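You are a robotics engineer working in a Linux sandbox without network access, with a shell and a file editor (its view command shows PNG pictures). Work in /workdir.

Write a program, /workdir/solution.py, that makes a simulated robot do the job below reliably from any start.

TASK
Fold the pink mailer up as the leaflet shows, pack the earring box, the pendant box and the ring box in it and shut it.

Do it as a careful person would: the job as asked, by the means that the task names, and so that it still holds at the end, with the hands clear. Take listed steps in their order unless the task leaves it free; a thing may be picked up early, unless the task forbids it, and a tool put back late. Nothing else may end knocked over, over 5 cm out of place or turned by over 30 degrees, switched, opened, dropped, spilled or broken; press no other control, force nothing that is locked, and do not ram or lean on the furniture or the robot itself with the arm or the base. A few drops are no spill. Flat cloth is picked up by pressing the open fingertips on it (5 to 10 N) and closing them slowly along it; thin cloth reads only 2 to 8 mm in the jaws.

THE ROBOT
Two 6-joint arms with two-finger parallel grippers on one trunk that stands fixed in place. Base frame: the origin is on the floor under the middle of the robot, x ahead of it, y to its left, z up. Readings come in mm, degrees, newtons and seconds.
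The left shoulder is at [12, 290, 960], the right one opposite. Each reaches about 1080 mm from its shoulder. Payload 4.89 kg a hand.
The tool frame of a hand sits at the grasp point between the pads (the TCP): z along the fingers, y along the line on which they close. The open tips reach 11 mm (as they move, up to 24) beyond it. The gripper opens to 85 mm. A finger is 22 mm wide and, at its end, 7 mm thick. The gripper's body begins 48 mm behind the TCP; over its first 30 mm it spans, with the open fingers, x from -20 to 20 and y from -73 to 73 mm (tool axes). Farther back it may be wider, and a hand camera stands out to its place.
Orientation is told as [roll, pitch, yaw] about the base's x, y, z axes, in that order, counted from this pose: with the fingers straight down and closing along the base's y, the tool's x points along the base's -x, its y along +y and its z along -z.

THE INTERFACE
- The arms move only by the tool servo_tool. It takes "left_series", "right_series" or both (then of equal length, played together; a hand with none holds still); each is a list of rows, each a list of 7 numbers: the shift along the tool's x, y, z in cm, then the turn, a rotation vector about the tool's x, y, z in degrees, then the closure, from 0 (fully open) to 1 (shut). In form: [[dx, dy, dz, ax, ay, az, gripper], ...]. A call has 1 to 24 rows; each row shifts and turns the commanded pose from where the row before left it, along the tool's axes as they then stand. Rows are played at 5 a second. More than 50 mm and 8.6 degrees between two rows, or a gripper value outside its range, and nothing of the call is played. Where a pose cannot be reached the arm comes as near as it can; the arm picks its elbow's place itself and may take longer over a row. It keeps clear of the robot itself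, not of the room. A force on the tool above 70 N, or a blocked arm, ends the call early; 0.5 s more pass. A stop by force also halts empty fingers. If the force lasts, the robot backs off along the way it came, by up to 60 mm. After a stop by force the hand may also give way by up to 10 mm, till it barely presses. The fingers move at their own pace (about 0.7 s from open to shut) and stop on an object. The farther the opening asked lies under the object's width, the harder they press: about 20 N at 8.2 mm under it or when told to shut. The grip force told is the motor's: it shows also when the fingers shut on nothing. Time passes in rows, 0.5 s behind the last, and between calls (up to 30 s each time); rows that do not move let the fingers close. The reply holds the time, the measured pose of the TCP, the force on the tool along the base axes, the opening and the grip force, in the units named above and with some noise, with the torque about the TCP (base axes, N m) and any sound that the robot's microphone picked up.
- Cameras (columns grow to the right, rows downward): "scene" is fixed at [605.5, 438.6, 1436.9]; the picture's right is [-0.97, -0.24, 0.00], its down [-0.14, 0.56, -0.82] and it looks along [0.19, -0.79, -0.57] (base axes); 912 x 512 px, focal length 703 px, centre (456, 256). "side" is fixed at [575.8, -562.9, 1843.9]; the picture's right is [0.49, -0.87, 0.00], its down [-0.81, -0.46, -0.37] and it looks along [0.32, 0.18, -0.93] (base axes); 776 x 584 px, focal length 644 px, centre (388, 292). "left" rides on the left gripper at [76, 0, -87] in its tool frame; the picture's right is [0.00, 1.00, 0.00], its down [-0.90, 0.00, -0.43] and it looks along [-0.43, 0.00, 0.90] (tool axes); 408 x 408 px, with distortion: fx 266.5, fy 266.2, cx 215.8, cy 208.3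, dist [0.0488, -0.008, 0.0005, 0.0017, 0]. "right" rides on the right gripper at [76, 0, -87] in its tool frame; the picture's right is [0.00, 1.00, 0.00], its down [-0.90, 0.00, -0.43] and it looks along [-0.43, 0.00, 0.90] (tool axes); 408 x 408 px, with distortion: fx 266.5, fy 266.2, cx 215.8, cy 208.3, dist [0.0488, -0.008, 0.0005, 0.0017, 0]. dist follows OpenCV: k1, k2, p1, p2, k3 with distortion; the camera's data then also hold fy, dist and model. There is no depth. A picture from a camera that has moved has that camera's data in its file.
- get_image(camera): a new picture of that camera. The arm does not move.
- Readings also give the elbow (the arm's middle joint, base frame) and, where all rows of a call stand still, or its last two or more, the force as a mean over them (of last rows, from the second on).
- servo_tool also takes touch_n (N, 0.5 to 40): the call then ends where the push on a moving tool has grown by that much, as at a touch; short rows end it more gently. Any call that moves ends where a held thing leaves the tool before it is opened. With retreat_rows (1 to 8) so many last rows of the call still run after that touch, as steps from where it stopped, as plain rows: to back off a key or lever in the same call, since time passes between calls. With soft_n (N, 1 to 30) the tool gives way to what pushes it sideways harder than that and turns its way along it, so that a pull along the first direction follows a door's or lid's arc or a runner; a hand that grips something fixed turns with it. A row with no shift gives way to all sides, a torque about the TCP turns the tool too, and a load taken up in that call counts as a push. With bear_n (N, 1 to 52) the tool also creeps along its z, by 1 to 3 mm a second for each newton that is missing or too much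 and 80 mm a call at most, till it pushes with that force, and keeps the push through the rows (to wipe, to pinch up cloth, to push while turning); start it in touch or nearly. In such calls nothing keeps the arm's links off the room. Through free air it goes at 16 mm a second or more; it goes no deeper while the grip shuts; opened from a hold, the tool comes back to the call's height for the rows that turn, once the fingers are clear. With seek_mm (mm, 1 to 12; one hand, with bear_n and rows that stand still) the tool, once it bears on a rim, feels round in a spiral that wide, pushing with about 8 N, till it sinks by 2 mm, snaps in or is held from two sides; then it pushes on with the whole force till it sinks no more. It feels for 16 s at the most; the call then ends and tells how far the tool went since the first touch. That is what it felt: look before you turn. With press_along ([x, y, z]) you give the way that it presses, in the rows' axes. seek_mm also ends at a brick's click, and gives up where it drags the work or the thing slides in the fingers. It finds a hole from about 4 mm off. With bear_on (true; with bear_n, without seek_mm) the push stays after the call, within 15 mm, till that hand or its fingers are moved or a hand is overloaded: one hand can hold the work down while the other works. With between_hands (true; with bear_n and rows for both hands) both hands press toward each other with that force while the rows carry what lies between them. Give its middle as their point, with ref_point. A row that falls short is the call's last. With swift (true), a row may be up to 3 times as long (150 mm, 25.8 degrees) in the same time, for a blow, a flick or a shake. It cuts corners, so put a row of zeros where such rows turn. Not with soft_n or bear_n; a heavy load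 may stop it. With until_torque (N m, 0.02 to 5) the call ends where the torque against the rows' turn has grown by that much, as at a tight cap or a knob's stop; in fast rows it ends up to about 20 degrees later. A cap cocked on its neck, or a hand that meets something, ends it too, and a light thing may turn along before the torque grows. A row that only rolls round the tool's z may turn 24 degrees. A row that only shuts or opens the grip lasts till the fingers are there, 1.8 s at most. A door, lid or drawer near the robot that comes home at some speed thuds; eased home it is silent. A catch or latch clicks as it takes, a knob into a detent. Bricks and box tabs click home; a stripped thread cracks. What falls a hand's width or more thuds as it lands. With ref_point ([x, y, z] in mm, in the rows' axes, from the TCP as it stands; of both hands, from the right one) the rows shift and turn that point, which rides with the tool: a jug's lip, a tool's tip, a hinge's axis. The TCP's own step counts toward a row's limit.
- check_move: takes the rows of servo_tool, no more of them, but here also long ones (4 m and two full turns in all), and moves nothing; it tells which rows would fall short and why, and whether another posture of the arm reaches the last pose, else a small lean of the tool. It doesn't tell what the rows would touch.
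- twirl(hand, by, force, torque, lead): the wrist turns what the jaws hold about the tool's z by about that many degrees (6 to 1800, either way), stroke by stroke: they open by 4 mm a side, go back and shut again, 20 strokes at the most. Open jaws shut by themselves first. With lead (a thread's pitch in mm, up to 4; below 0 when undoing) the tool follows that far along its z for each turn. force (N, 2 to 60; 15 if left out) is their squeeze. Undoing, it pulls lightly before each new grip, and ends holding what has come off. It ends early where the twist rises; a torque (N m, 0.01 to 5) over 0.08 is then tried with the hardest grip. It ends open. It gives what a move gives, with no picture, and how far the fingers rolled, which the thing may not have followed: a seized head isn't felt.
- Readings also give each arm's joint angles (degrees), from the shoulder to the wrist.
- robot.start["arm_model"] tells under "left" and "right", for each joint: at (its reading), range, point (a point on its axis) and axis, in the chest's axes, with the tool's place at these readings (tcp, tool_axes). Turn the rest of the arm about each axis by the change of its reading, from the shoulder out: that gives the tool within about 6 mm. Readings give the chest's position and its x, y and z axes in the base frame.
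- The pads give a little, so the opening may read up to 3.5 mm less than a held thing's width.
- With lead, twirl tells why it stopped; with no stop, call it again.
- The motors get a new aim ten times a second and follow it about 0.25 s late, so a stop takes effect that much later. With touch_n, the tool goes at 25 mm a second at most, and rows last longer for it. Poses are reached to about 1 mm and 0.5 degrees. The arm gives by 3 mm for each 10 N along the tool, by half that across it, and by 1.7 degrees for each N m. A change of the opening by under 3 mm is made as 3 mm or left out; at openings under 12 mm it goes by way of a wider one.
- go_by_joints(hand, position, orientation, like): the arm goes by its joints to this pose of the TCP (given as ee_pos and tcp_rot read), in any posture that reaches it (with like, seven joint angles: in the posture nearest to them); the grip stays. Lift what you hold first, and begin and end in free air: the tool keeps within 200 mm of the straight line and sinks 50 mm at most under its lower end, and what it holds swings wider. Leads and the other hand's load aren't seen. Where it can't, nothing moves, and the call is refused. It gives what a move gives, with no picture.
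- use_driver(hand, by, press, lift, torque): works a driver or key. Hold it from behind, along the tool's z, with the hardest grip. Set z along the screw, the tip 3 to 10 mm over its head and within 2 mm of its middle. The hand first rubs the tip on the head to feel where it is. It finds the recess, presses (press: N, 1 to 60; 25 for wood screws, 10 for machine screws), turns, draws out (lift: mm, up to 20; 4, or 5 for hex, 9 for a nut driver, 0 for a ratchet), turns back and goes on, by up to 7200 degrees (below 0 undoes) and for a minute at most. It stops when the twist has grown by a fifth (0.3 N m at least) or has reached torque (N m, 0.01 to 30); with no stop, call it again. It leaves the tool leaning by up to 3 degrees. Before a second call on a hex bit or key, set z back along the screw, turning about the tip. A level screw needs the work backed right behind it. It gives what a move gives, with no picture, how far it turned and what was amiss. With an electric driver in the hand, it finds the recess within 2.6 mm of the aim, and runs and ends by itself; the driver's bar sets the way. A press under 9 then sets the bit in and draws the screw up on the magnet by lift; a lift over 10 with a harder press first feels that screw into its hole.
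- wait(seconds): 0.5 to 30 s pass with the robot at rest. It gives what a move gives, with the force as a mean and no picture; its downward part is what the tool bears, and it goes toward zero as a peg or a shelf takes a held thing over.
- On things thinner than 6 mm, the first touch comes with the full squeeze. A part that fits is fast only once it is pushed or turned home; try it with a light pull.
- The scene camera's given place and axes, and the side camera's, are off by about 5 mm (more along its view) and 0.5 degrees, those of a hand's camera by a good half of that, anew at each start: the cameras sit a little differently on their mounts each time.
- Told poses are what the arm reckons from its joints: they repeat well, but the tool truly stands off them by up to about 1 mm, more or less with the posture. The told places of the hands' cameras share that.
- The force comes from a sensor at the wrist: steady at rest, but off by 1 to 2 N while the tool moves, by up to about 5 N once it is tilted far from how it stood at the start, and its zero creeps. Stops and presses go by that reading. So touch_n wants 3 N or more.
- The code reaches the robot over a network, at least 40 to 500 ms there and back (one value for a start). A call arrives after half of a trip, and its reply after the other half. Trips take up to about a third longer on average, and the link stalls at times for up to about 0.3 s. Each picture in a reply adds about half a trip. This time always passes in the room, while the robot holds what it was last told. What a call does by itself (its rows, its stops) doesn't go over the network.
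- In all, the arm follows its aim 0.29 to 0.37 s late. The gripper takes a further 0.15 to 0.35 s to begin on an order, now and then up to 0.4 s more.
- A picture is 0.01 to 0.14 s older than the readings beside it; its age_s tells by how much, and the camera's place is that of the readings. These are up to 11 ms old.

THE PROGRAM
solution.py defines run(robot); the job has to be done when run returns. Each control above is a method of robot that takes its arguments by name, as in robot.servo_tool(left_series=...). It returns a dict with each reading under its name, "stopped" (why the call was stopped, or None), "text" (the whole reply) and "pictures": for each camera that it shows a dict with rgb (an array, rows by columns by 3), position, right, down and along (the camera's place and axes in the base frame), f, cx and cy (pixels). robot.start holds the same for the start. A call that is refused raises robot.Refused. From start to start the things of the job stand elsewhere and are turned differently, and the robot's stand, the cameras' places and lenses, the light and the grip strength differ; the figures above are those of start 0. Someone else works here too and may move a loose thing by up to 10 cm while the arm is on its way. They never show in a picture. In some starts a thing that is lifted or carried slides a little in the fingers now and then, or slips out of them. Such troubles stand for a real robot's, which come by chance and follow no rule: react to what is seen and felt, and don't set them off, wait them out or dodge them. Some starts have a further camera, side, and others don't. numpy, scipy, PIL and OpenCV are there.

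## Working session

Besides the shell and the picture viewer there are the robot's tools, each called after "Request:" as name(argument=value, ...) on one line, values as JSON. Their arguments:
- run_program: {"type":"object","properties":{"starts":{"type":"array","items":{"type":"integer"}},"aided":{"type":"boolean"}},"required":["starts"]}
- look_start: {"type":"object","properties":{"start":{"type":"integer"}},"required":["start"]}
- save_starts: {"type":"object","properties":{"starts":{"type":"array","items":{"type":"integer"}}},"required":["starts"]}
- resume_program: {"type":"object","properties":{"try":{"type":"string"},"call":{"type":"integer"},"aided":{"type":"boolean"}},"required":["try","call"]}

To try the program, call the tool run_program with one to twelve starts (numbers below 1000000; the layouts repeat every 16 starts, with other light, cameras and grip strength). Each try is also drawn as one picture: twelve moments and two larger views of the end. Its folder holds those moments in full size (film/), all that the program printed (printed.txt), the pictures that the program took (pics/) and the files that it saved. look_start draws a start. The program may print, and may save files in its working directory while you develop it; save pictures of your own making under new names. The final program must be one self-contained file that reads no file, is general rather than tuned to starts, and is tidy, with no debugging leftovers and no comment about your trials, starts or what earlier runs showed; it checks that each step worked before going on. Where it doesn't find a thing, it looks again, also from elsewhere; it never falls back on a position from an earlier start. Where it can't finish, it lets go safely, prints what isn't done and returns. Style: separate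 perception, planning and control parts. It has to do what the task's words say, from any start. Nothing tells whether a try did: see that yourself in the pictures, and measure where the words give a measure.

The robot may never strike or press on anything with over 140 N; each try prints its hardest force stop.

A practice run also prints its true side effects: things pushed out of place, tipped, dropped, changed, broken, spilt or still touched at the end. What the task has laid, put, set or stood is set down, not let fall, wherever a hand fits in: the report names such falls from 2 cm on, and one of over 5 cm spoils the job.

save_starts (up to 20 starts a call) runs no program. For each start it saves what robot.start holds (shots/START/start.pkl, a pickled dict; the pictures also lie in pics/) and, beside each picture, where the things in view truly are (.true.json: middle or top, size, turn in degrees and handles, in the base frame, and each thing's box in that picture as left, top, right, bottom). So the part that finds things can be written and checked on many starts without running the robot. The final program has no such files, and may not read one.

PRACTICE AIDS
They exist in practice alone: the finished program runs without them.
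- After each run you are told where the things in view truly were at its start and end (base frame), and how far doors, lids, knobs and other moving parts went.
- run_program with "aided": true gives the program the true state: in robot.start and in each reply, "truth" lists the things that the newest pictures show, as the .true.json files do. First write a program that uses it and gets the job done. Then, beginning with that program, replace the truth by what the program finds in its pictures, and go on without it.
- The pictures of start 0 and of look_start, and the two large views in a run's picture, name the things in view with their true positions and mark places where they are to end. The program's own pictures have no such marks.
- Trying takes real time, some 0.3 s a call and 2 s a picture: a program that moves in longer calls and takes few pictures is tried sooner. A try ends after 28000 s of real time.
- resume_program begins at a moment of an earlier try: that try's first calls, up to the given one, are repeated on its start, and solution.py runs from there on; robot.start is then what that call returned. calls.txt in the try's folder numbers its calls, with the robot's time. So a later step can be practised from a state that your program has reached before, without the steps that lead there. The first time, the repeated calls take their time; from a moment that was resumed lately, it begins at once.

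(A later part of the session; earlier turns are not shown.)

```bash
cd /workdir; cat parts/1_base.py parts/3_control.py parts/4_planning.py
```

```text
"""Folds the pink mailer, packs the three jewellery boxes in it and shuts it.

A flat panel cannot be picked off the table, and a crease keeps only part of a
fold.  So the blank is first turned so that its ears, side walls and tuck flap
hang over the table's edge, where they are creased.  It is then put together in
the leaflet's order, packed and shut.  Lengths are in mm, angles in degrees.
"""
import math
import re
from collections import namedtuple
from contextlib import contextmanager, suppress

import cv2
import numpy as np
from scipy.spatial.transform import Rotation


# =============================================================================
# Geometry
# =============================================================================

UP = np.array([0.0, 0.0, 1.0])
Pose = namedtuple("Pose", "p R w")  # TCP, tool axes as columns, opening


class Trouble(Exception):
    """A step did not work."""


def sind(angle):
    return math.sin(math.radians(angle))


def cosd(angle):
    return math.cos(math.radians(angle))


def wrap(angle, period=360.0):
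    return (angle + period / 2) % period - period / 2


def unit(vector):
    vector = np.asarray(vector, float)
    return vector / np.linalg.norm(vector)


def turn(axis, angle):
    """Rotation matrix about a unit axis."""
    x, y, z = axis
    cross = np.array([[0, -z, y], [z, 0, -x], [-y, x, 0]], float)
    return np.eye(3) + sind(angle) * cross + (1 - cosd(angle)) * cross @ cross


def rotation_vector(R):
    return np.degrees(Rotation.from_matrix(R).as_rotvec())


def rotation_matrix(vector):
    return Rotation.from_rotvec(np.radians(vector)).as_matrix()


def tool_axes(fingers, camera_side):
    """Tool axes from the fingers' direction and the side that the camera is on."""
    z = unit(fingers)
    x = unit(np.asarray(camera_side, float) - z * np.dot(camera_side, z))
    return np.stack([x, np.cross(z, x), z], axis=1)


def leaning(azimuth, tilt, camera_below=True):
    """Tool axes with the fingers down, leaning by tilt toward the azimuth."""
    ahead = np.array([cosd(azimuth), sind(azimuth), 0.0])
    top = ahead * cosd(tilt) + UP * sind(tilt)
    return tool_axes(ahead * sind(tilt) - UP * cosd(tilt), -top if camera_below else top)


def shifted(pose, shift, w=None):
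    return Pose(pose.p + shift, pose.R, pose.w if w is None else w)


def rolled(pose, angle):
    return Pose(pose.p, pose.R @ turn(UP, angle), pose.w)


class Frame:
    """A level frame with its origin at o, turned by yaw about the vertical."""

    def __init__(self, x, y, z, yaw):
        self.o = np.array([x, y, z], float)
        self.yaw = float(yaw)
        self.R = turn(UP, yaw)
        self.ex, self.ey = self.R[:, 0], self.R[:, 1]

    def __call__(self, x, y, z=0.0):
        return self.o + self.vector(x, y, z)

    def vector(self, x, y, z=0.0):
        return self.R @ np.array([x, y, z], float)

    def local(self, points):
        return (np.asarray(points) - self.o) @ self.R

    def toward(self, other, share):
        return Frame(*(self.o + (other.o - self.o) * share), self.yaw + (other.yaw - self.yaw) * share)

    def near(self, other, distance, angle):
        return np.linalg.norm(self.o - other.o) <= distance and abs(wrap(self.yaw - other.yaw)) <= angle


# =============================================================================
# Models of the mailer, the boxes and the robot
# =============================================================================

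# The mailer's frame has its origin under the middle of the floor, Y toward the
# lid and X toward the right side wall.  Hinge angles are 0 in the flat blank.
THICKNESS = 2.9
HINGE_Z = THICKNESS / 2
BLANK_MIDDLE = (0.0, 47.0)
SIDES = {1: "right", -1: "left"}
ENDS = {1: "back", -1: "front"}
Panel = namedtuple("Panel", "parent hinge outward outline")


def blank_panels():
    def mirrored(half):
        return half + [(-x, y) for x, y in reversed(half)]

    notch = [(11.0, -97.0), (9.5, -91.5), (5.5, -87.5)]
    rounding = [(67.3, 213.5), (65.2, 220.4), (62, 225.4), (55, 231), (47, 233.6)]
    panels = {
        "floor": Panel(None, None, None, mirrored([(83, -49), (83, 49)])),
        "front wall": Panel("floor", (0, -49), (0, -1), mirrored([(80.5, -49), (80.5, -97)] + notch)),
        "back wall": Panel("floor", (0, 49), (0, 1), mirrored([(80.5, 49), (80.5, 97)])),
        "lid": Panel("back wall", (0, 97), (0, 1), mirrored([(72.3, 97), (72.3, 191.5)])),
        "flap": Panel("lid", (0, 191.5), (0, 1), mirrored([(67.3, 191.5)] + rounding)),
    }
    for k, side in SIDES.items():
        def add(name, parent, hinge, outline, s=1):
            panels[f"{side} {name}"] = Panel(parent, (k * hinge, 0), (k, 0), [(k * x, s * y) for x, y in outline])

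        for s, end in ENDS.items():
            add(f"{end} ear", f"{end} wall", 80.5, [(80.5, 52.5), (125, 52.5), (125, 79), (100, 93.7), (80.5, 95)], s)
        add("outer wall", "floor", 83, [(83, -50.3), (131.5, -50.3), (131.5, 50.3), (83, 50.3)])
        add("wall top", f"{side} outer wall", 131.5, [(131.5, -46.5), (138.3, -46.5), (138.3, 46.5), (131.5, 46.5)])
        add("inner wall", f"{side} wall top", 138.3,
            [(138.3, -46), (184, -43.5), (184, -10), (186.8, -7), (186.8, 7), (184, 10), (184, 43.5), (138.3, 46)])
        add("wing", "lid", 72.3,
            [(72.3, 99), (79, 99.5), (89.2, 107.4), (97.9, 117.2), (111, 139), (111, 171.3), (72.3, 185.3)])
    return panels


PANELS = blank_panels()
# the hinges that the rolled side walls lock, and their angles
LOCKED = {"front wall": 89.5, "back wall": 89.5,
          **{f"{side} {part}": angle for side in SIDES.values() for part, angle in
             (("front ear", 89.5), ("back ear", 89.5), ("outer wall", 89.5), ("wall top", 92.5), ("inner wall", 87.0))}}


class Card:
    """The mailer as it stands: its frame and its hinge angles."""

    def __init__(self, frame, angles=None):
        self.frame = frame
        self.angles = dict(angles or {})
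        self._placed = {"floor": (frame.R, frame.o)}

    def angle(self, name):
        return self.angles.get(name, 0.0)

    def folded(self, angles):
        return Card(self.frame, {**self.angles, **angles})

    def moved(self, frame):
        return Card(frame, self.angles)

    def placed(self, name):
        """Rotation and shift that take a panel from the flat blank to the base frame."""
        if name not in self._placed:
            parent, hinge, outward, _ = PANELS[name]
            R, t = self.placed(parent)
            fold = turn((outward[1], -outward[0], 0), self.angle(name))
            pivot = np.array([*hinge, HINGE_Z])
            self._placed[name] = R @ fold, R @ (pivot - fold @ pivot) + t
        return self._placed[name]

    def point(self, name, x, y, z=HINGE_Z):
        R, t = self.placed(name)
        return R @ np.array([x, y, z]) + t


def within_walls(mailer, points):
    return (abs(mailer.local(points)[..., :2]) < (75, 47)).all(axis=-1)


BOXES = {"earring box": (52.0, 52.0, 20.0), "pendant box": (40.0, 66.0, 18.0), "ring box": (38.0, 38.0, 24.0)}

FULL_OPENING = 85.0
PAD_THICKNESS = 7.5
PAD_HALF_WIDTH = 11.0


def tip_reach(w):
    """How far the fingertips stand beyond the TCP at an opening."""
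    return math.sqrt(57.5 ** 2 - (w / 2 - 5.6) ** 2) - 33.8


def hand_spheres(pose):
    """Spheres (x, y, z, radius) that cover the gripper, its camera and the flange."""
    half, tip, shut = pose.w / 2, tip_reach(pose.w), 1 - pose.w / FULL_OPENING
    spheres = [(0, 0, -85, 30), (0, 0, -110, 40), (0, 0, -135, 42), (0, 0, -165, 42), (0, 0, -200, 44),
               (0, 0, -242, 48), (0, 0, -270, 46), (82, 0, -100, 24), (58, 0, -115, 13),
               (-45, 0, -100, 20), (-45, 0, -122, 20)]
    for s in (-1, 1):
        joint = np.array([0, s * (half + 18), tip - 51])
        knuckle = np.array([0, s * (55 - 6 * shut), 24 * shut - 90])
        spheres += [(x, s * (half + 4), tip - z, 4.5) for x in (-7, 0, 7) for z in (4, 12, 20, 28, 34)]
        spheres += [(0, s * (half + 5), tip - 24, 11), (0, s * (half + 10), tip - 38, 14), (*joint, 15),
                    (*(joint + knuckle) / 2, 16), (*knuckle, 16)]
        spheres += [(x, s * (half + 13) / 2, (tip - 123) / 2, 11) for x in (-9, 9)]
    spheres = np.array(spheres, float)
    return np.c_[spheres[:, :3] @ pose.R.T + pose.p, spheres[:, 3]]


def sphere_gap(a, b):
    return (np.linalg.norm(a[:, None, :3] - b[None, :, :3], axis=2) - a[:, None, 3] - b[None, :, 3]).min()


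class Arm:
    """Kinematics of one arm, from the model in the start readings."""

    def __init__(self, start, side):
        model = start["arm_model"][side]
        chest, origin = np.array(start["chest axes"]).T, np.array(start["chest position"])
        self.moving = [i for i, (low, high) in enumerate(model["range"]) if high > low]
        self.zero = np.array(model["at"])[self.moving]
        self.limits = np.array(model["range"])[self.moving]
        self.points = np.array(model["point"])[self.moving] @ chest.T + origin
        self.axes = [unit(chest @ model["axis"][i]) for i in self.moving]
        self.tcp = chest @ model["tcp"] + origin
        self.tool = chest @ np.array(model["tool_axes"]).T

    def forward(self, joints):
        """TCP, tool axes, and a point on each joint's axis and that axis."""
        R, t, points, axes = np.eye(3), np.zeros(3), [], []
        for point, axis, angle in zip(self.points, self.axes, joints - self.zero):
            points.append(R @ point + t)
            axes.append(R @ axis)
            step = turn(axis, angle)
            R, t = R @ step, R @ (point - step @ point) + t
        return R @ self.tcp + t, R @ self.tool, np.array(points), np.array(axes)

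    def inverse(self, pose, joints):
        """Joint angles near the given ones that reach the pose, or None."""
        for _ in range(60):
            p, R, points, axes = self.forward(joints)
            error = np.r_[pose.p - p, 300 * np.radians(rotation_vector(pose.R @ R.T))]
            if np.linalg.norm(error) < 0.5:
                return joints
            J = np.vstack([np.cross(axes, p - points).T, 300 * axes.T])
            step = np.degrees(np.linalg.solve(J.T @ J + 100 * np.eye(len(joints)), J.T @ error))
            joints = np.clip(joints + step * min(1, 20 / abs(step).max()), *self.limits.T)
        return None

    def track(self, poses):
        """Joint angles along the poses, or None if the arm cannot follow them."""
        for roll in (0, -120, 120):
            course = [np.r_[self.zero[:-1], roll]]
            for pose in poses:
                course.append(self.inverse(pose, course[-1]))
                if course[-1] is None:
                    break
            else:
                return np.array(course[1:])
        return None

    def strain(self, poses):
        """By how many degrees a way folds the arm too far on itself, or stretches it too far."""
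        course = self.track(poses)
        if course is None:
            return math.inf
        elbow, wrist = course[:, 2], course[:, 3]
        return max((elbow + 0.3 * np.maximum(0, wrist - 220)).max() - 155, 20 - elbow.min())

    def spheres(self, joints):
        """Spheres that cover the forearm and the wrist."""
        p, R, points, _ = self.forward(joints)
        elbow, wrist, bend, flange = points[2], points[3], points[4], p - 242 * R[:, 2]
        links = ((elbow, wrist), (wrist + 0.3 * (wrist - bend), bend), (bend + 0.3 * (bend - flange), flange))
        centres = np.vstack([np.linspace(a, b, int(np.linalg.norm(a - b) / 30) + 2) for a, b in links])
        return np.c_[centres, np.full(len(centres), 48.0)]


# =============================================================================
# Control
# =============================================================================

ROWS_PER_CALL = 24
COMPLIANCE = np.array([0.15, 0.15, 0.3])  # mm per newton along the tool's axes
FINGERS_DOWN = np.diag([-1.0, 1.0, -1.0])


class Slipped(Trouble):
    """What the hand held has left it."""


class Link:
    """The robot, with its latest readings."""

    def __init__(self, robot):
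        self.robot = robot
        self.readings = robot.start
        self.sounds = []

    def servo(self, side, rows, **options):
        try:
            self.readings = self.robot.servo_tool(**{f"{side}_series": rows}, **options)
        except self.robot.Refused as refusal:
            raise Trouble(f"a move was refused: {refusal}")
        self.sounds.append(str(self.readings.get("heard") or ""))
        return self.readings

    def picture(self, camera):
        return self.robot.get_image(camera=camera)["pictures"][camera]


def rows_between(start, poses, step, turn_step):
    """The poses, with more put in so that no row is longer than the steps."""
    fine = []
    for pose in poses:
        shift, spin = pose.p - start.p, rotation_vector(start.R.T @ pose.R)
        count = max(1, math.ceil(max(np.linalg.norm(shift) / step, np.linalg.norm(spin) / turn_step) - 1e-6))
        fine += [Pose(start.p + shift * i / count, start.R @ rotation_matrix(spin * i / count), pose.w)
                 for i in range(1, count + 1)]
        start = pose
    return fine


def servo_row(a, b):
    closure = min(1.0, max(0.0, 1 - b.w / FULL_OPENING))
    return [float(v) for v in (*(a.R.T @ (b.p - a.p) / 10), *rotation_vector(a.R.T @ b.R), closure)]


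class Hand:
    """Moves one hand through poses of the base frame."""

    def __init__(self, link, side):
        self.link, self.side = link, side
        self.arm = Arm(link.robot.start, side)
        self.other = None
        self.aim = self.pose()
        self.tare = self.force()
        self.kept_height = None

    def reading(self, name):
        return np.array(self.link.readings[f"{self.side}_{name}"], float)

    def opening(self):
        return float(self.reading("opening"))

    def force(self):
        return self.reading("contact_force")

    def joints(self):
        return self.reading("joint angles")[self.arm.moving]

    def pose(self):
        R = Rotation.from_euler("xyz", self.reading("tcp_rot"), degrees=True).as_matrix() @ FINGERS_DOWN
        return Pose(self.reading("ee_pos"), R, min(self.opening(), FULL_OPENING))

    def spheres(self):
        return np.vstack([hand_spheres(self.pose()), self.arm.spheres(self.joints())])

    def resync(self):
        """Takes the robot's aim from the measured pose and the load that deflects it."""
        p, R, _ = self.pose()
        load = self.force() - self.tare
        if np.linalg.norm(load) > 2:
            p = p - R @ (COMPLIANCE * (R.T @ load))
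        self.aim = Pose(p, R, self.aim.w)

    def check(self, poses):
        """Refuses a way that is out of reach or that meets the other arm."""
        others, joints = self.other.spheres(), self.joints()
        before = sphere_gap(self.spheres(), others)
        for pose in poses:
            joints = self.arm.inverse(pose, joints)
            if joints is None:
                raise Trouble(f"the {self.side} hand cannot reach {pose.p.round()}")
< truncated lines 388-572 >
...ew(card):
    """A view of the open mailer's front wall, wings and flap."""
    return view(card.frame(0, 45, 55), 175, 0, 16)


def inside_view(card):
    return view(card.frame(0, 0, 20), 170, 0, 15)


def side_views(card):
    """Views of the mailer from its right, which leave room for the left hand."""
    return [view(card.frame(*BLANK_MIDDLE), *way) for way in ((300, 55, 32), (330, 85, 35), (380, 35, 30))]


def tip_against(point, normal, R):
    """The shut fingers, with their foremost corner along the normal on the plane through the point."""
    corners = np.array([[x, y, tip_reach(0)] for x in (-PAD_HALF_WIDTH, PAD_HALF_WIDTH)
                        for y in (-PAD_THICKNESS, PAD_THICKNESS)]) @ R.T
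    depth = corners @ normal
    weights = np.exp((depth - depth.max()) / 2)
    corner = weights @ corners / weights.sum()
    return Pose(point - corner - normal * (depth.max() - corner @ normal), R, 0.0)


def blank_route(start, goal, table, most_turn=180.0):
    """Frames that take the blank from start toward goal; wide turns are made where there is room."""
    change = wrap(goal.yaw - start.yaw)
    keys = [start]
    if abs(change) > 20:
        spot = np.array([table.edge + TURNING_SPOT.inset, TURNING_SPOT.y, table.z])
        made = float(np.clip(change, -most_turn, most_turn))
        for yaw in start.yaw + np.linspace(0, made, int(abs(made) / 10) + 2):
            keys.append(Frame(*(spot - turn(UP, yaw) @ [*BLANK_MIDDLE, 0]), yaw))
    if abs(change) <= most_turn:
        keys.append(Frame(*goal.o, start.yaw + change))
    return [start] + [a.toward(b, share) for a, b in zip(keys, keys[1:])
                      for share in np.linspace(0, 1, int(np.linalg.norm(b.o - a.o) / 30) + 2)[1:]]


def within_reach(point):
    return np.linalg.norm(point[:2] - SHOULDER) < 930


def slide_way(route, table):
    """The way of the open fingertips that drags the flat blank along the route for as long as they stay on
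    the table, and the frame that the blank comes to.

    It turns best when pressed on a side wall.  It lags behind the fingers, so they go and turn a little further.
    """
    options, start = [], route[0]
    for x in (-126, 126, 0):
        way = [Pose(start(x, 0) + 1.05 * (frame(x, 0) - start(x, 0)) + UP * (THICKNESS + tip_reach(FULL_OPENING)),
                    tool_axes(-UP, turn(UP, 1.25 * (frame.yaw - start.yaw)) @ start.ex), FULL_OPENING)
               for frame in route]
        rooms = [(pose.p[0] - 50 * abs(pose.R[0, 1]) - table.edge) * within_reach(pose.p) for pose in way]
        count = next((i for i, room in enumerate(rooms) if room < 20), len(way))
        if count > 1:
            options.append((x != 0, count, min(rooms), way[:count]))
    if not options:
        raise Trouble("the mailer lies where it cannot be dragged")
    way = max(options, key=lambda option: option[:3])[3]
    return way, route[len(way) - 1]


def carry_way(card, route):
    """The way of fingers that pinch the upright right back ear and take the blank along the route."""
    x, y, _ = card.frame.local(card.point("right back ear", 103, 70))
    return [Pose(frame(x, y, 36), tool_axes(-UP, frame.ey), 0.0) for frame in route]


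def pin_pose(card, pin):
    return tip_against(card.frame(pin.x, pin.y, THICKNESS), -UP, leaning(pin.azimuth, 35, pin.camera_below))


def crease_way(card, crease):
    """Approach, push and retreat of the shut fingers that fold an overhanging panel up and over."""
    _, hinge, outward, _ = PANELS[crease.name]
    spot = np.array(hinge) + np.array(outward) * crease.radius + np.abs(outward[::-1]) * crease.along
    overhang = max(np.dot(point - spot, outward) for name in CARRIED[crease.name] for point in PANELS[name].outline)
    away = card.frame.vector(*outward)
    R = leaning(math.degrees(math.atan2(-away[1], -away[0])) + crease.skew, CREASING_TILT)

    def pushing(angle, gap=0.0):
        folded = card.folded({crease.name: angle})
        return tip_against(folded.point(crease.name, *spot, -gap), folded.placed(crease.name)[0][:, 2], R)

    under = pushing(0, 1.4 * overhang + 7)
    beside = shifted(under, away * (overhang + 14))
    most = crease.overfold
    push = [pushing(angle) for angle in np.linspace(0, most, int(most / 12) + 2)]
    retreat = [pushing(angle, (most - angle) * 0.1) for angle in np.linspace(most, most / 2, 5)[1:]]
    retreat.append(shifted(pushing(most / 2, 24), -25 * R[:, 2]))
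    return [shifted(beside, UP * 70), beside, under], push + push[-1:] * 2, retreat


def best_station(table, stations, pin, creases, left_arm, right_arm):
    """The station at which both arms work most at ease."""
    def strain(station):
        card = Card(station_frame(table, station))
        return max([left_arm.strain([pin_pose(card, pin)])]
                   + [right_arm.strain(crease_way(card, crease)[0]) for crease in creases])

    return min(stations, key=strain)


def wall_way(card, s):
    """The way of fingers that pinch a right ear and swing its wall up."""
    raising, wall, ear = RAISING[s], f"{ENDS[s]} wall", f"right {ENDS[s]} ear"
    way = []
    for angle in np.linspace(card.angle(wall), raising.swing, 16):
        lean = np.interp(angle, (0, 93), raising.leans)
        fingers = card.frame.vector(0, s * sind(lean), -cosd(lean))
        spot = card.folded({wall: angle, ear: 90}).point(ear, 115.5, s * 81)
        way.append(Pose(spot - 7 * fingers, tool_axes(fingers, card.frame.ey), 0.0))
    return way


def clamp_way(card):
    """Fingertips on the slanting ends of both right ears stand the back and front wall up as they sink and close.

    A hard push folds the fingers inward and off the ears, so they bear lightly till the last degrees.
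    """
    def slant(angle):
        along, out = np.array([30.8, 44.7]), np.array([44.5, 19.5])
        return 49 + along * cosd(angle) - out * sind(angle), HINGE_Z + along * sind(angle) + out * cosd(angle)

    def pressing(back, front, give, spare):
        (ys, zs), front_ys = slant(back), slant(front)[0]
        w, middle = min(ys[0] + front_ys[0] + spare, FULL_OPENING), (ys[0] - front_ys[0]) / 2
        z = np.interp(middle + w / 2 + np.array([0, PAD_THICKNESS]), ys, zs).max()
        return Pose(card.frame(80.5, middle, z - give + tip_reach(w)), tool_axes(-UP, card.frame.ex), w)

    back, front = card.angle("back wall"), card.angle("front wall")
    way = [pressing(back, front, give, 9) for give in (0, 5.5, 5.5)]
    for angle in np.linspace(max(back, front) + 3, 88, 11):
        give, spare = np.interp(angle, (75, 88), (5.5, 9.5)), np.interp(angle, (55, 75, 88), (10, 11, 8))
        way += [pressing(angle, angle, give, spare)] * 2
    return way + way[-1:] * 4


def side_pose(frame, k, inward, height, tilt, w, y=5.0, lean=25.0):
    """Fingers astride a side wall, told by the outer pad's tip from the wall's foot."""
    across = -k * frame.ex * cosd(tilt) + UP * sind(tilt)
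    fingers = (-k * frame.ex * sind(tilt) - UP * cosd(tilt)) * cosd(lean) + frame.ey * sind(lean)
    tip = frame(k * (83 - inward), y, HINGE_Z + height)
    return Pose(tip + across * w / 2 - fingers * tip_reach(w), tool_axes(fingers, -frame.ey), w)


def roll_way(frame, k):
    """One finger stands the outer wall up while the other turns the inner wall over and down."""
    steps = ((-104, 16, 45, 40), (-75, 38, 45, 40), (-45, 48, 45, 40), (-20, 45, 45, 40), (-3, 40, 45, 40),
             (-2, 39, 22, 40), (-2, 38, 0, 40), (-2, 27, 0, 36), (-2, 11, 0, 27))
    return [side_pose(frame, k, *step) for step in steps]


def wall_top_pose(frame, k):
    return tip_against(frame(k * 77, 0, WALL_TOP), -UP, side_pose(frame, k, 0, 0, 0, 0, lean=20).R)


def wing_pose(frame, k, angle):
    """Shut fingers from the side, on the back of a wing of the upright lid."""
    skew = np.interp(angle, (90, 170), (0, 22))
    R = tool_axes(frame.vector(-k * cosd(skew) * sind(65), sind(skew) * sind(65), -cosd(65)), UP)
    along, normal = frame.vector(k * cosd(angle), -sind(angle)), frame.vector(-k * sind(angle), -cosd(angle))
    spot = frame(k * 72.3, 50.5, 101.5) + along * 29 - normal * HINGE_Z
    p = tip_against(spot, normal, R).p
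    return Pose(np.r_[p[:2], spot[2] - tip_reach(0) * R[2, 2]], R, 0.0)


def wing_way(frame, k, overfold):
    """Approach, push and retreat of the shut fingers that fold a wing."""
    start = shifted(wing_pose(frame, k, 0), 10 * frame.ey)
    approach = [shifted(start, frame.vector(50 * k, 0, 40)), shifted(start, frame.vector(40 * k, 0)), start]
    push = [wing_pose(frame, k, angle) for angle in (*range(10, 181, 10), *[overfold] * 5)]
    retreat = [wing_pose(frame, k, angle) for angle in range(170, 69, -20)]
    return approach, push, retreat + [shifted(retreat[-1], frame.vector(60 * k, 0, 30))]


def lid_pose(frame, lid, flap, lean, w=None, reach=27.0):
    """One fingertip on the lid and one on the flap, or, with an opening given, on the lid alone."""
    ridge = np.array([50.5 - 94.5 * sind(lid), 49.5 + 94.5 * cosd(lid)])
    down_lid, fingers = np.array([sind(lid), -cosd(lid)]), np.array([sind(lean), -cosd(lean)])
    across = np.array([cosd(lean), sind(lean)])
    on_lid = ridge + HINGE_Z * np.array([cosd(lid), sind(lid)])
    if w is None:
        both = lid + flap
        on_flap = ridge + reach * np.array([-sind(both), cosd(both)]) + HINGE_Z * np.array([cosd(both), sind(both)])
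        on_lid = on_lid + down_lid * ((on_flap - on_lid) @ fingers) / (down_lid @ fingers)
        w = float((on_lid - on_flap) @ across)
    else:
        on_lid = on_lid + down_lid * reach
    p = on_lid - across * w / 2 - fingers * tip_reach(w)
    return Pose(frame(0, *p), tool_axes(frame.vector(0, *fingers), frame.ex), w)


def lid_way(frame, lid):
    """Tuck: the fingers astride the flap's crease bring the lid down from an angle and squeeze the flap in behind
    the front wall.  Press: the hand stands up, and its rear finger presses the lid home."""
    steps = ((4, 76, 0), (20, 78, 0), (30, 82, 0), (38, 92, 0), (45, 102, 6), (51, 112, 16), (58, 116, 24),
             (65, 116, 30), (71, 113, 32))
    tuck = [lid_pose(frame, *step) for step in ((lid, 68, max(0, lid - 56)), *steps) if step[0] >= lid]
    press = [lid_pose(frame, angle, 90, lean, 37, 26) for angle, lean in ((77, 18), (81, 4), (86, 0), (91, 0), (96, 0))]
    return tuck + press[:1], press[1:]


def steadying_pose(frame):
    """The end of the shut fingers on the left wall's outer top edge, clear of the lid's way."""
    R = leaning(frame.yaw, 38)
    return Pose(frame(-84.5, -10, WALL_TOP - 0.5) + R @ [4, 0, -tip_reach(0)], R, 0.0)


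def lid_top_pose(frame):
    """Shut fingers on the shut lid, near its front."""
    return tip_against(frame(0, -28, WALL_TOP), -UP, tool_axes(-UP, frame.ex))


def box_grip(box, size, lean, height, quarter=0):
    """Open fingers round a box, leaning toward its Y (turned by quarters), their lowest corner at a height."""
    frame, width = Frame(*box.o, box.yaw + 90 * quarter), size[quarter % 2]
    R = tool_axes(frame.vector(0, sind(lean), -cosd(lean)), -frame.ey)
    tip = frame(0, 0.25 * (size[2] - height) * sind(lean), height + PAD_HALF_WIDTH * sind(lean))
    return Pose(tip - R[:, 2] * tip_reach(width), R, width + GRIP_SPARE)


def like_yaws(box, size, yaw):
    """The box's frame, told with the turn nearest to the yaw among those that look the same."""
    return Frame(*box.o, yaw + wrap(box.yaw - yaw, 90 if size[0] == size[1] else 180))


def parking_spots(table, blank):
    """Places for the small boxes that are clear of the blank, now and while it is worked on."""
    rim = np.array([blank.frame(*point) for points, _ in RIMS.values() for point in points])
    spots = [Frame(table.edge + inset, y, table.z, ASSEMBLY.yaw)
             for y in (-745, -660, -830) for inset in (55, 140, 225)]
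    return [spot for spot in spots if np.linalg.norm(rim - spot.o, axis=1).min() > 55 and within_reach(spot.o)]


def parking_moves(box, size, spot, clutter):
    """Pairs of a grip and a set-down, those first that keep the hand best clear of other things."""
    plan, taken = clutter
    goal = like_yaws(spot, size, box.yaw)
    ring = np.array([[cosd(angle), sind(angle)] for angle in range(0, 360, 45)])
    moves = []
    for quarter in range(4):
        for lean in (0, 18, 32):
            for roll in (0, 180):
                grip, drop = (rolled(box_grip(frame, size, lean, 4, quarter), roll) for frame in (box, goal))
                spheres = hand_spheres(grip)
                under = plan.at(taken, spheres[:, None, :2] + spheres[:, None, 3:] * ring).mean(axis=1)
                lowness = np.interp(spheres[:, 2] - spheres[:, 3] - box.o[2], (20, 30, 70, 85), (1, 0.4, 0.2, 0))
                twist = 2 + grip.R[0, 0] + drop.R[0, 0]
                moves.append(((under * lowness * spheres[:, 3]).sum() + 0.1 * lean + 0.5 * twist, grip, drop))
    return [move[1:] for move in sorted(moves, key=lambda move: move[0])]


def packing_way(frame, packing, x, drop):
    """The way of the shut fingers from beside the mailer to over a box's place, and the pose at that place."""
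    size = BOXES[packing.name]

    def holding(*place):
        return box_grip(Frame(*frame(*place), frame.yaw), size, PACKING_LEAN, packing.grip_height)._replace(w=0)

    level, heel = holding(x, 0, THICKNESS + drop), frame(x + size[0] / 2, 0, THICKNESS)
    R = turn(frame.ey, packing.roll)
    goal = Pose(heel + R @ (level.p - heel), R @ level.R, 0.0)
    way = [holding(170, -20, 32), holding(150, -20, 60), holding(x, -20, 60), holding(x, -6, 58)]
    return way + [shifted(goal, frame.vector(0, -4, 35)), shifted(goal, UP * 26)], goal


def packing_axes(frame):
    return tool_axes(frame.vector(0, sind(PACKING_LEAN), -cosd(PACKING_LEAN)), -frame.ey)


def nudge_pose(frame, size, x, y, k):
    """Shut fingers at the upper rim of a box whose middle is at (x, y), on the side away from k."""
    R = packing_axes(frame)
    corner = frame(x - k * (size[0] / 2 + PAD_THICKNESS), y - 2, THICKNESS + size[2] - 4.5)
    return Pose(corner - R @ [PAD_HALF_WIDTH, 0, tip_reach(0)], R, 0.0)


def wing_clearance(card, boxes):
    """How much room the wings' tips will have beside the boxes, which are told in the mailer's frame."""
    corners = np.array([box(x * BOXES[name][0] / 2, y * BOXES[name][1] / 2)
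                        for name, box in boxes.items() for x in (-1, 1) for y in (-1, 1)])
    return min(72.3 - HINGE_Z + 38.7 * cosd(card.angle(f"{side} wing")) - (k * corners[:, 0]).max()
               for k, side in SIDES.items())


def closing_up_pose(frame, x, y, w):
    """Open fingertips on the tops of the two outer boxes, either side of the middle one at (x, y)."""
    right, left = (BOXES[packing.name][2] for packing in PACKING[:2])
    R = turn(frame.ey, math.degrees((left - right) / 65)) @ packing_axes(frame)
    return Pose(frame(x, y - 2, THICKNESS + (left + right) / 2) - R @ [PAD_HALF_WIDTH, 0, tip_reach(w)], R, w)
```

```bash
cd /workdir; sed -n 100,220p parts/3_control.py; sed -n 1,75p parts/4_planning.py
```

```text
    def check_arrival(self, reply):
        """A row that falls short ends its call, and the aim stays where the arm got to."""
        if "short" in reply["text"]:
            wanted = self.aim.p
            self.resync()
            if np.linalg.norm(self.aim.p - wanted) > 15:
                raise Trouble(f"the {self.side} hand fell short of {wanted.round()}")

    def follow(self, poses, step=40.0, turn_step=8.0, holding=False, **options):
        """Goes through the poses; tells whether a touch ended the move."""
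        todo = rows_between(self.aim, poses, step, turn_step)
        self.check(todo)
        while todo:
            part, todo = todo[:ROWS_PER_CALL], todo[ROWS_PER_CALL:]
            rows = [servo_row(a, b) for a, b in zip([self.aim] + part, part)]
            reply = self.link.servo(self.side, rows, **options)
            self.aim = part[-1]
            if not reply["stopped"]:
                self.check_arrival(reply)
                continue
            self.resync()
            self.other.restore()
            reason = str(reply["stopped"])
            if "as much as was asked" in reason:
                return True
            if "left the tool" not in reason:
                raise Trouble(f"the {self.side} hand was stopped: {reason}")
            if holding:
                raise Slipped(f"the {self.side} hand lost its hold")
            row = re.search(r"stopped in row (\d+)", reply["text"])
            todo = rows_between(self.aim, part[int(row.group(1)) - 1 if row else -1:] + todo, step, turn_step)
        return False

    def go(self, pose, **options):
        return self.follow([pose], **options)

    def shift(self, shift, **options):
        return self.go(shifted(self.aim, shift), **options)

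    def grip(self, w):
        self.go(self.aim._replace(w=w))
        return self.opening()

    def travel(self, pose, height):
        """Goes to a pose in free air, crossing at or above a height, and comes to rest."""
        start, goal = self.aim, self.arm.track([pose])
        if goal is None:
            raise Trouble(f"the {self.side} hand cannot reach {pose.p.round()}")
        a, b = (p + UP * max(0.0, height - p[2]) for p in (start.p, pose.p))
        joints, goal = self.joints(), goal[0]
        count = int(abs(goal - joints)[3:].max() / 40) + 1
        way = [start._replace(p=a)] if a[2] > start.p[2] else []
        way += [Pose(a + (b - a) * i / count, self.arm.forward(joints + (goal - joints) * i / count)[1], pose.w)
                for i in range(1, count)]
        self.follow(way + [pose._replace(p=b), pose, pose])
        self.tare = self.force()
        self.resync()

    def feel_down(self, pose, above=5.0, below=8.0, force=4.0):
        """Comes down on a surface expected at the pose; gives how much higher it lay, or None."""
        if self.go(shifted(pose, UP * above), touch_n=4 * force) or \
                self.go(shifted(pose, -UP * below), touch_n=force):
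            return self.aim.p[2] - pose.p[2]
        return None

    def bear_down(self, force):
        """Presses straight down and keeps pressing while the other hand works."""
        down = [float(v) for v in self.aim.R.T @ -UP]
        self.follow([self.aim] * 4, bear_n=force, bear_on=True, press_along=down)
        self.resync()

    def keep_height(self, height):
        """Holds the TCP at a measured height against a springy load."""
        self.kept_height = None
        for _ in range(5):
            error = height - self.pose().p[2]
            if abs(error) < 0.5:
                break
            self.follow([shifted(self.aim, UP * error)] * 4)
        self.kept_height = height

    def restore(self):
        """A stop of either hand takes the preload off both; this puts it back."""
        if self.kept_height is not None:
            self.resync()
            self.keep_height(self.kept_height)

    def lift_off(self, shift):
        """Ends a press and moves clear."""
        self.kept_height = None
        self.resync()
        self.shift(shift)
        self.tare = self.force()
        self.resync()

    def best_roll(self, poses):
        """The poses, or the same with the tool rolled half a turn, whichever suits the wrist."""
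        choices = []
        for option in (poses, [rolled(pose, 180) for pose in poses]):
            course = self.arm.track(option)
            if course is not None:
                choices.append((abs(course[:, -1]).max(), option))
        if not choices:
            raise Trouble(f"the {self.side} hand cannot follow the way from {poses[0].p.round()}")
        return min(choices, key=lambda choice: choice[0])[1]


# =============================================================================
# Planning
# =============================================================================

# A crease is pushed on from below, `along` its hinge and `radius` from it, round to `overfold`, by fingers
# that stand `skew` to it.  It then springs back to about `rest`, and has to stay over `least`.
Crease = namedtuple("Crease", "name along radius overfold skew rest least")
# Where the mailer lies for a step: `inset` from the table's front edge, the base's y, and its yaw.
Station = namedtuple("Station", "inset y yaw")
# Where on the mailer the left hand pins it down, and how that hand stands.
Pin = namedtuple("Pin", "x y azimuth camera_below")

# for each edge of the blank: the stations that let it overhang, the pin and the creases
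CREASING = (
    ((Station(93, -295, 180),), Pin(-45, -3, -70, False),
     (Crease("right front ear", -70, 33, 170, -10, 88, 65), Crease("right back ear", 70, 33, 170, 15, 88, 65),
      Crease("right outer wall", 0, 85, 93, -22, 41, 28))),
    ((Station(203, -350, 90),), Pin(45, 115, -70, True),
     (Crease("flap", -25, 31, 135, 10, 66, 50),)),
    ((Station(61, -385, 25), Station(78, -385, 15), Station(93, -385, 5)), Pin(30, 30, -75, True),
     (Crease("left front ear", -70, 33, 170, 17, 88, 65), Crease("left back ear", 70, 33, 170, -15, 88, 65),
      Crease("left outer wall", 0, 85, 93, 22, 41, 28))),
)
CREASING_TILT = 36.0
ASSEMBLY = Station(55, -335, -90)
TURNING_SPOT = Station(135, -410, None)
# The back and the front wall are swung up by fingers that lean from one angle to another.  The card gives, so the
# fingers `swing` past upright; the wall then springs back to about `rest`.
Raising = namedtuple("Raising", "pin leans swing rest")
RAISING = {1: Raising(Pin(-20, -20, -50, True), (-33, 45), 107, 44),
           -1: Raising(Pin(-5, 20, -90, False), (-48, 38), 106, 50)}
SHOULDER = (12.0, -290.0)
WALL_TOP = 51.5
WALL_READS = 9.4  # the opening on a rolled side wall
# The boxes go into a row along the mailer's X.  The hand does not fit next to the side walls, so a box is set
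# down at `entry`, gripped at `grip_height` and turned by `roll`, and is then nudged to its `slot`.  The last one
# is let go just above the floor, as there is no room for the fingers between its neighbours.
Packing = namedtuple("Packing", "name grip_height entry roll slot")
PACKING = (Packing("earring box", 6, 11, 0, 42.5), Packing("pendant box", 7, -33, 10, -48.5),
           Packing("ring box", 11, None, 0, None))
LAST_DROP = 10.5
PACKING_LEAN = 27.0
GRIP_SPARE = 14.0


def station_frame(table, station):
    return Frame(table.edge + station.inset, station.y, table.z, station.yaw)


def left_rest(table):
    return Pose(np.array([520.0, 220.0, table.z + 260]), leaning(-70, 0), 0.0)


def view(target, distance, azimuth=0.0, tilt=0.0, camera_below=True):
    """A pose from which the hand's camera sees the target clear of the fingers."""
    R = leaning(azimuth, tilt, camera_below)
    return Pose(np.asarray(target) - R[:, 2] * distance, R, FULL_OPENING)


def table_views(z):
    """Views that cover the table before the right arm, first from high up and then from nearer."""
    rows = ((715, 340), (830, 240), (680, 240))
    return [view((x, y, z), distance) for i, (x, distance) in enumerate(rows) for y in (-640, -410, -180)[::(-1) ** i]]


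def calibration_views(blank):
    middle = blank.frame(*BLANK_MIDDLE)
    return [view(middle, *way) for way in ((190, -75, 10), (290, 0, 0), (190, 80, 10), (300, 55, 32))]


def top_view(card):
    return view(card.frame(0, 20), 290)


def front_view(card):
```

```bash
cd /workdir; diff parts_089/5_job.py parts/5_job.py; cat ed.py; cat build.py
```

```text
292,294c292,293
<         height, upright = hand.pose().p[2], self.card.folded({"back wall": 87, "front wall": 87, "lid": -8})
<         for least, most in ((83, 91), (83, 91), (82, 91), (80, 92)):
<             hand.keep_height(height)
---
>         upright = self.card.folded({"back wall": 87, "front wall": 87, "lid": -8})
>         for _ in range(3):
299c298
<             if low > least and high < most:
---
>             if low > 82.5 and high < 91.5:
300a300
>                 hand.keep_height(hand.pose().p[2])
302c302
<             if low < 70:
---
>             if low < 79:
304c304
<             height += np.clip((low + high) / 2 - 87, -3, 3) / 1.6
---
>             hand.follow([shifted(hand.aim, UP * (1.5 if low > 82.5 else -2.5))] * 4)
307,311c307,310
<     @contextmanager
<     def ears_clamped(self):
<         held = self.clamp_ears()
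<         yield held
<         hand, frame = self.right, self.card.frame
---
>     def roll_left(self):
>         """Rolls the left wall over while the right hand clamps the ears; tells whether it clicked."""
>         hand = self.right
>         clicked = self.clamp_ears() and self.roll_over(-1)
313c312,314
<         hand.lift_off(frame.vector(6, 0, 6) if held else UP * 12)
---
>         frame = self.card.frame
>         # leaning out a little, the right ears are out of their inner wall's way
>         hand.lift_off(frame.vector(6, 0, 6) if clicked else UP * 12)
314a316,321
>         return clicked
> 
>     def roll_right(self):
>         """Rolls the right wall over while the left hand holds the left one; tells whether it clicked."""
>         with self.wall_held(-1) as held:
>             return held and self.roll_over(1)
342a350,354
>         if np.linalg.norm(hand.force() - hand.tare) > 30:
>             hand.resync()
>             hand.grip(60)
>             hand.lift_off(UP * 80)
>             return False
362,363c374
<             with self.ears_clamped() if k < 0 else self.wall_held(-1) as held:
<                 clicked = held and self.roll_over(k)
---
>             clicked = self.roll_left() if k < 0 else self.roll_right()
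def sub(f,a,b):
    f='/workdir/parts/'+f; s=open(f).read(); assert s.count(a)==1,(f,a,s.count(a)); open(f,'w').write(s.replace(a,b))
def between(f,a,b,new):
    f='/workdir/parts/'+f; s=open(f).read(); assert s.count(a)==1,(f,a,s.count(a)); i=s.index(a); j=s.index(b,i+1) if b else len(s); open(f,'w').write(s[:i]+new+s[j:])
B,P,C,L,J,D='1_base.py','2_perception.py','3_control.py','4_planning.py','5_job.py','dev.py'
import sys,glob
# build.py final | build.py KEY=VALUE ...
src=''.join(open(f).read() for f in sorted(glob.glob('/workdir/parts/[0-9]_*.py')))
if sys.argv[1:]!=['final']:
    cfg=dict(AIDED=False,VERBOSE=False,RESUME=None,LAST=99,PEEK='side',PEEKS=(),PEEKAT=('lid','flap'),QUIET=True,FIRST=0,STOP=9999)
    for a in sys.argv[1:]:
        k,v=a.split('=',1)
        if k=='RESUME':
            r,i=v.split(':'); cfg[k]=glob.glob(f'/workdir/runs/{r}*/state{i}.pkl')[0]
            import pickle; print(cfg[k].split('/')[3],'call',pickle.load(open(cfg[k],'rb'))['calls'])
        elif k=='STATES':
            import pickle; cfg['RESUME']='auto'; cfg[k]={}
            for x in v.split(','):
                r,i=x.split(':'); f=glob.glob(f'/workdir/runs/{r}*/state{i}.pkl')[0]; c=pickle.load(open(f,'rb'))['calls']
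                cfg[k][f]=next(float(l.split()[1]) for l in open(f.rsplit('/',1)[0]+'/calls.txt') if l.split()[0]==str(c)); print(r,'call',c,cfg[k][f])
        else: cfg[k]=eval(v)
    src+='\n'+''.join(f'{k} = {v!r}\n' for k,v in cfg.items())+open('/workdir/parts/dev.py').read()
compile(src,'s','exec'); open('/workdir/solution.py','w').write(src); print(len(src.split('\n')),'lines')
```

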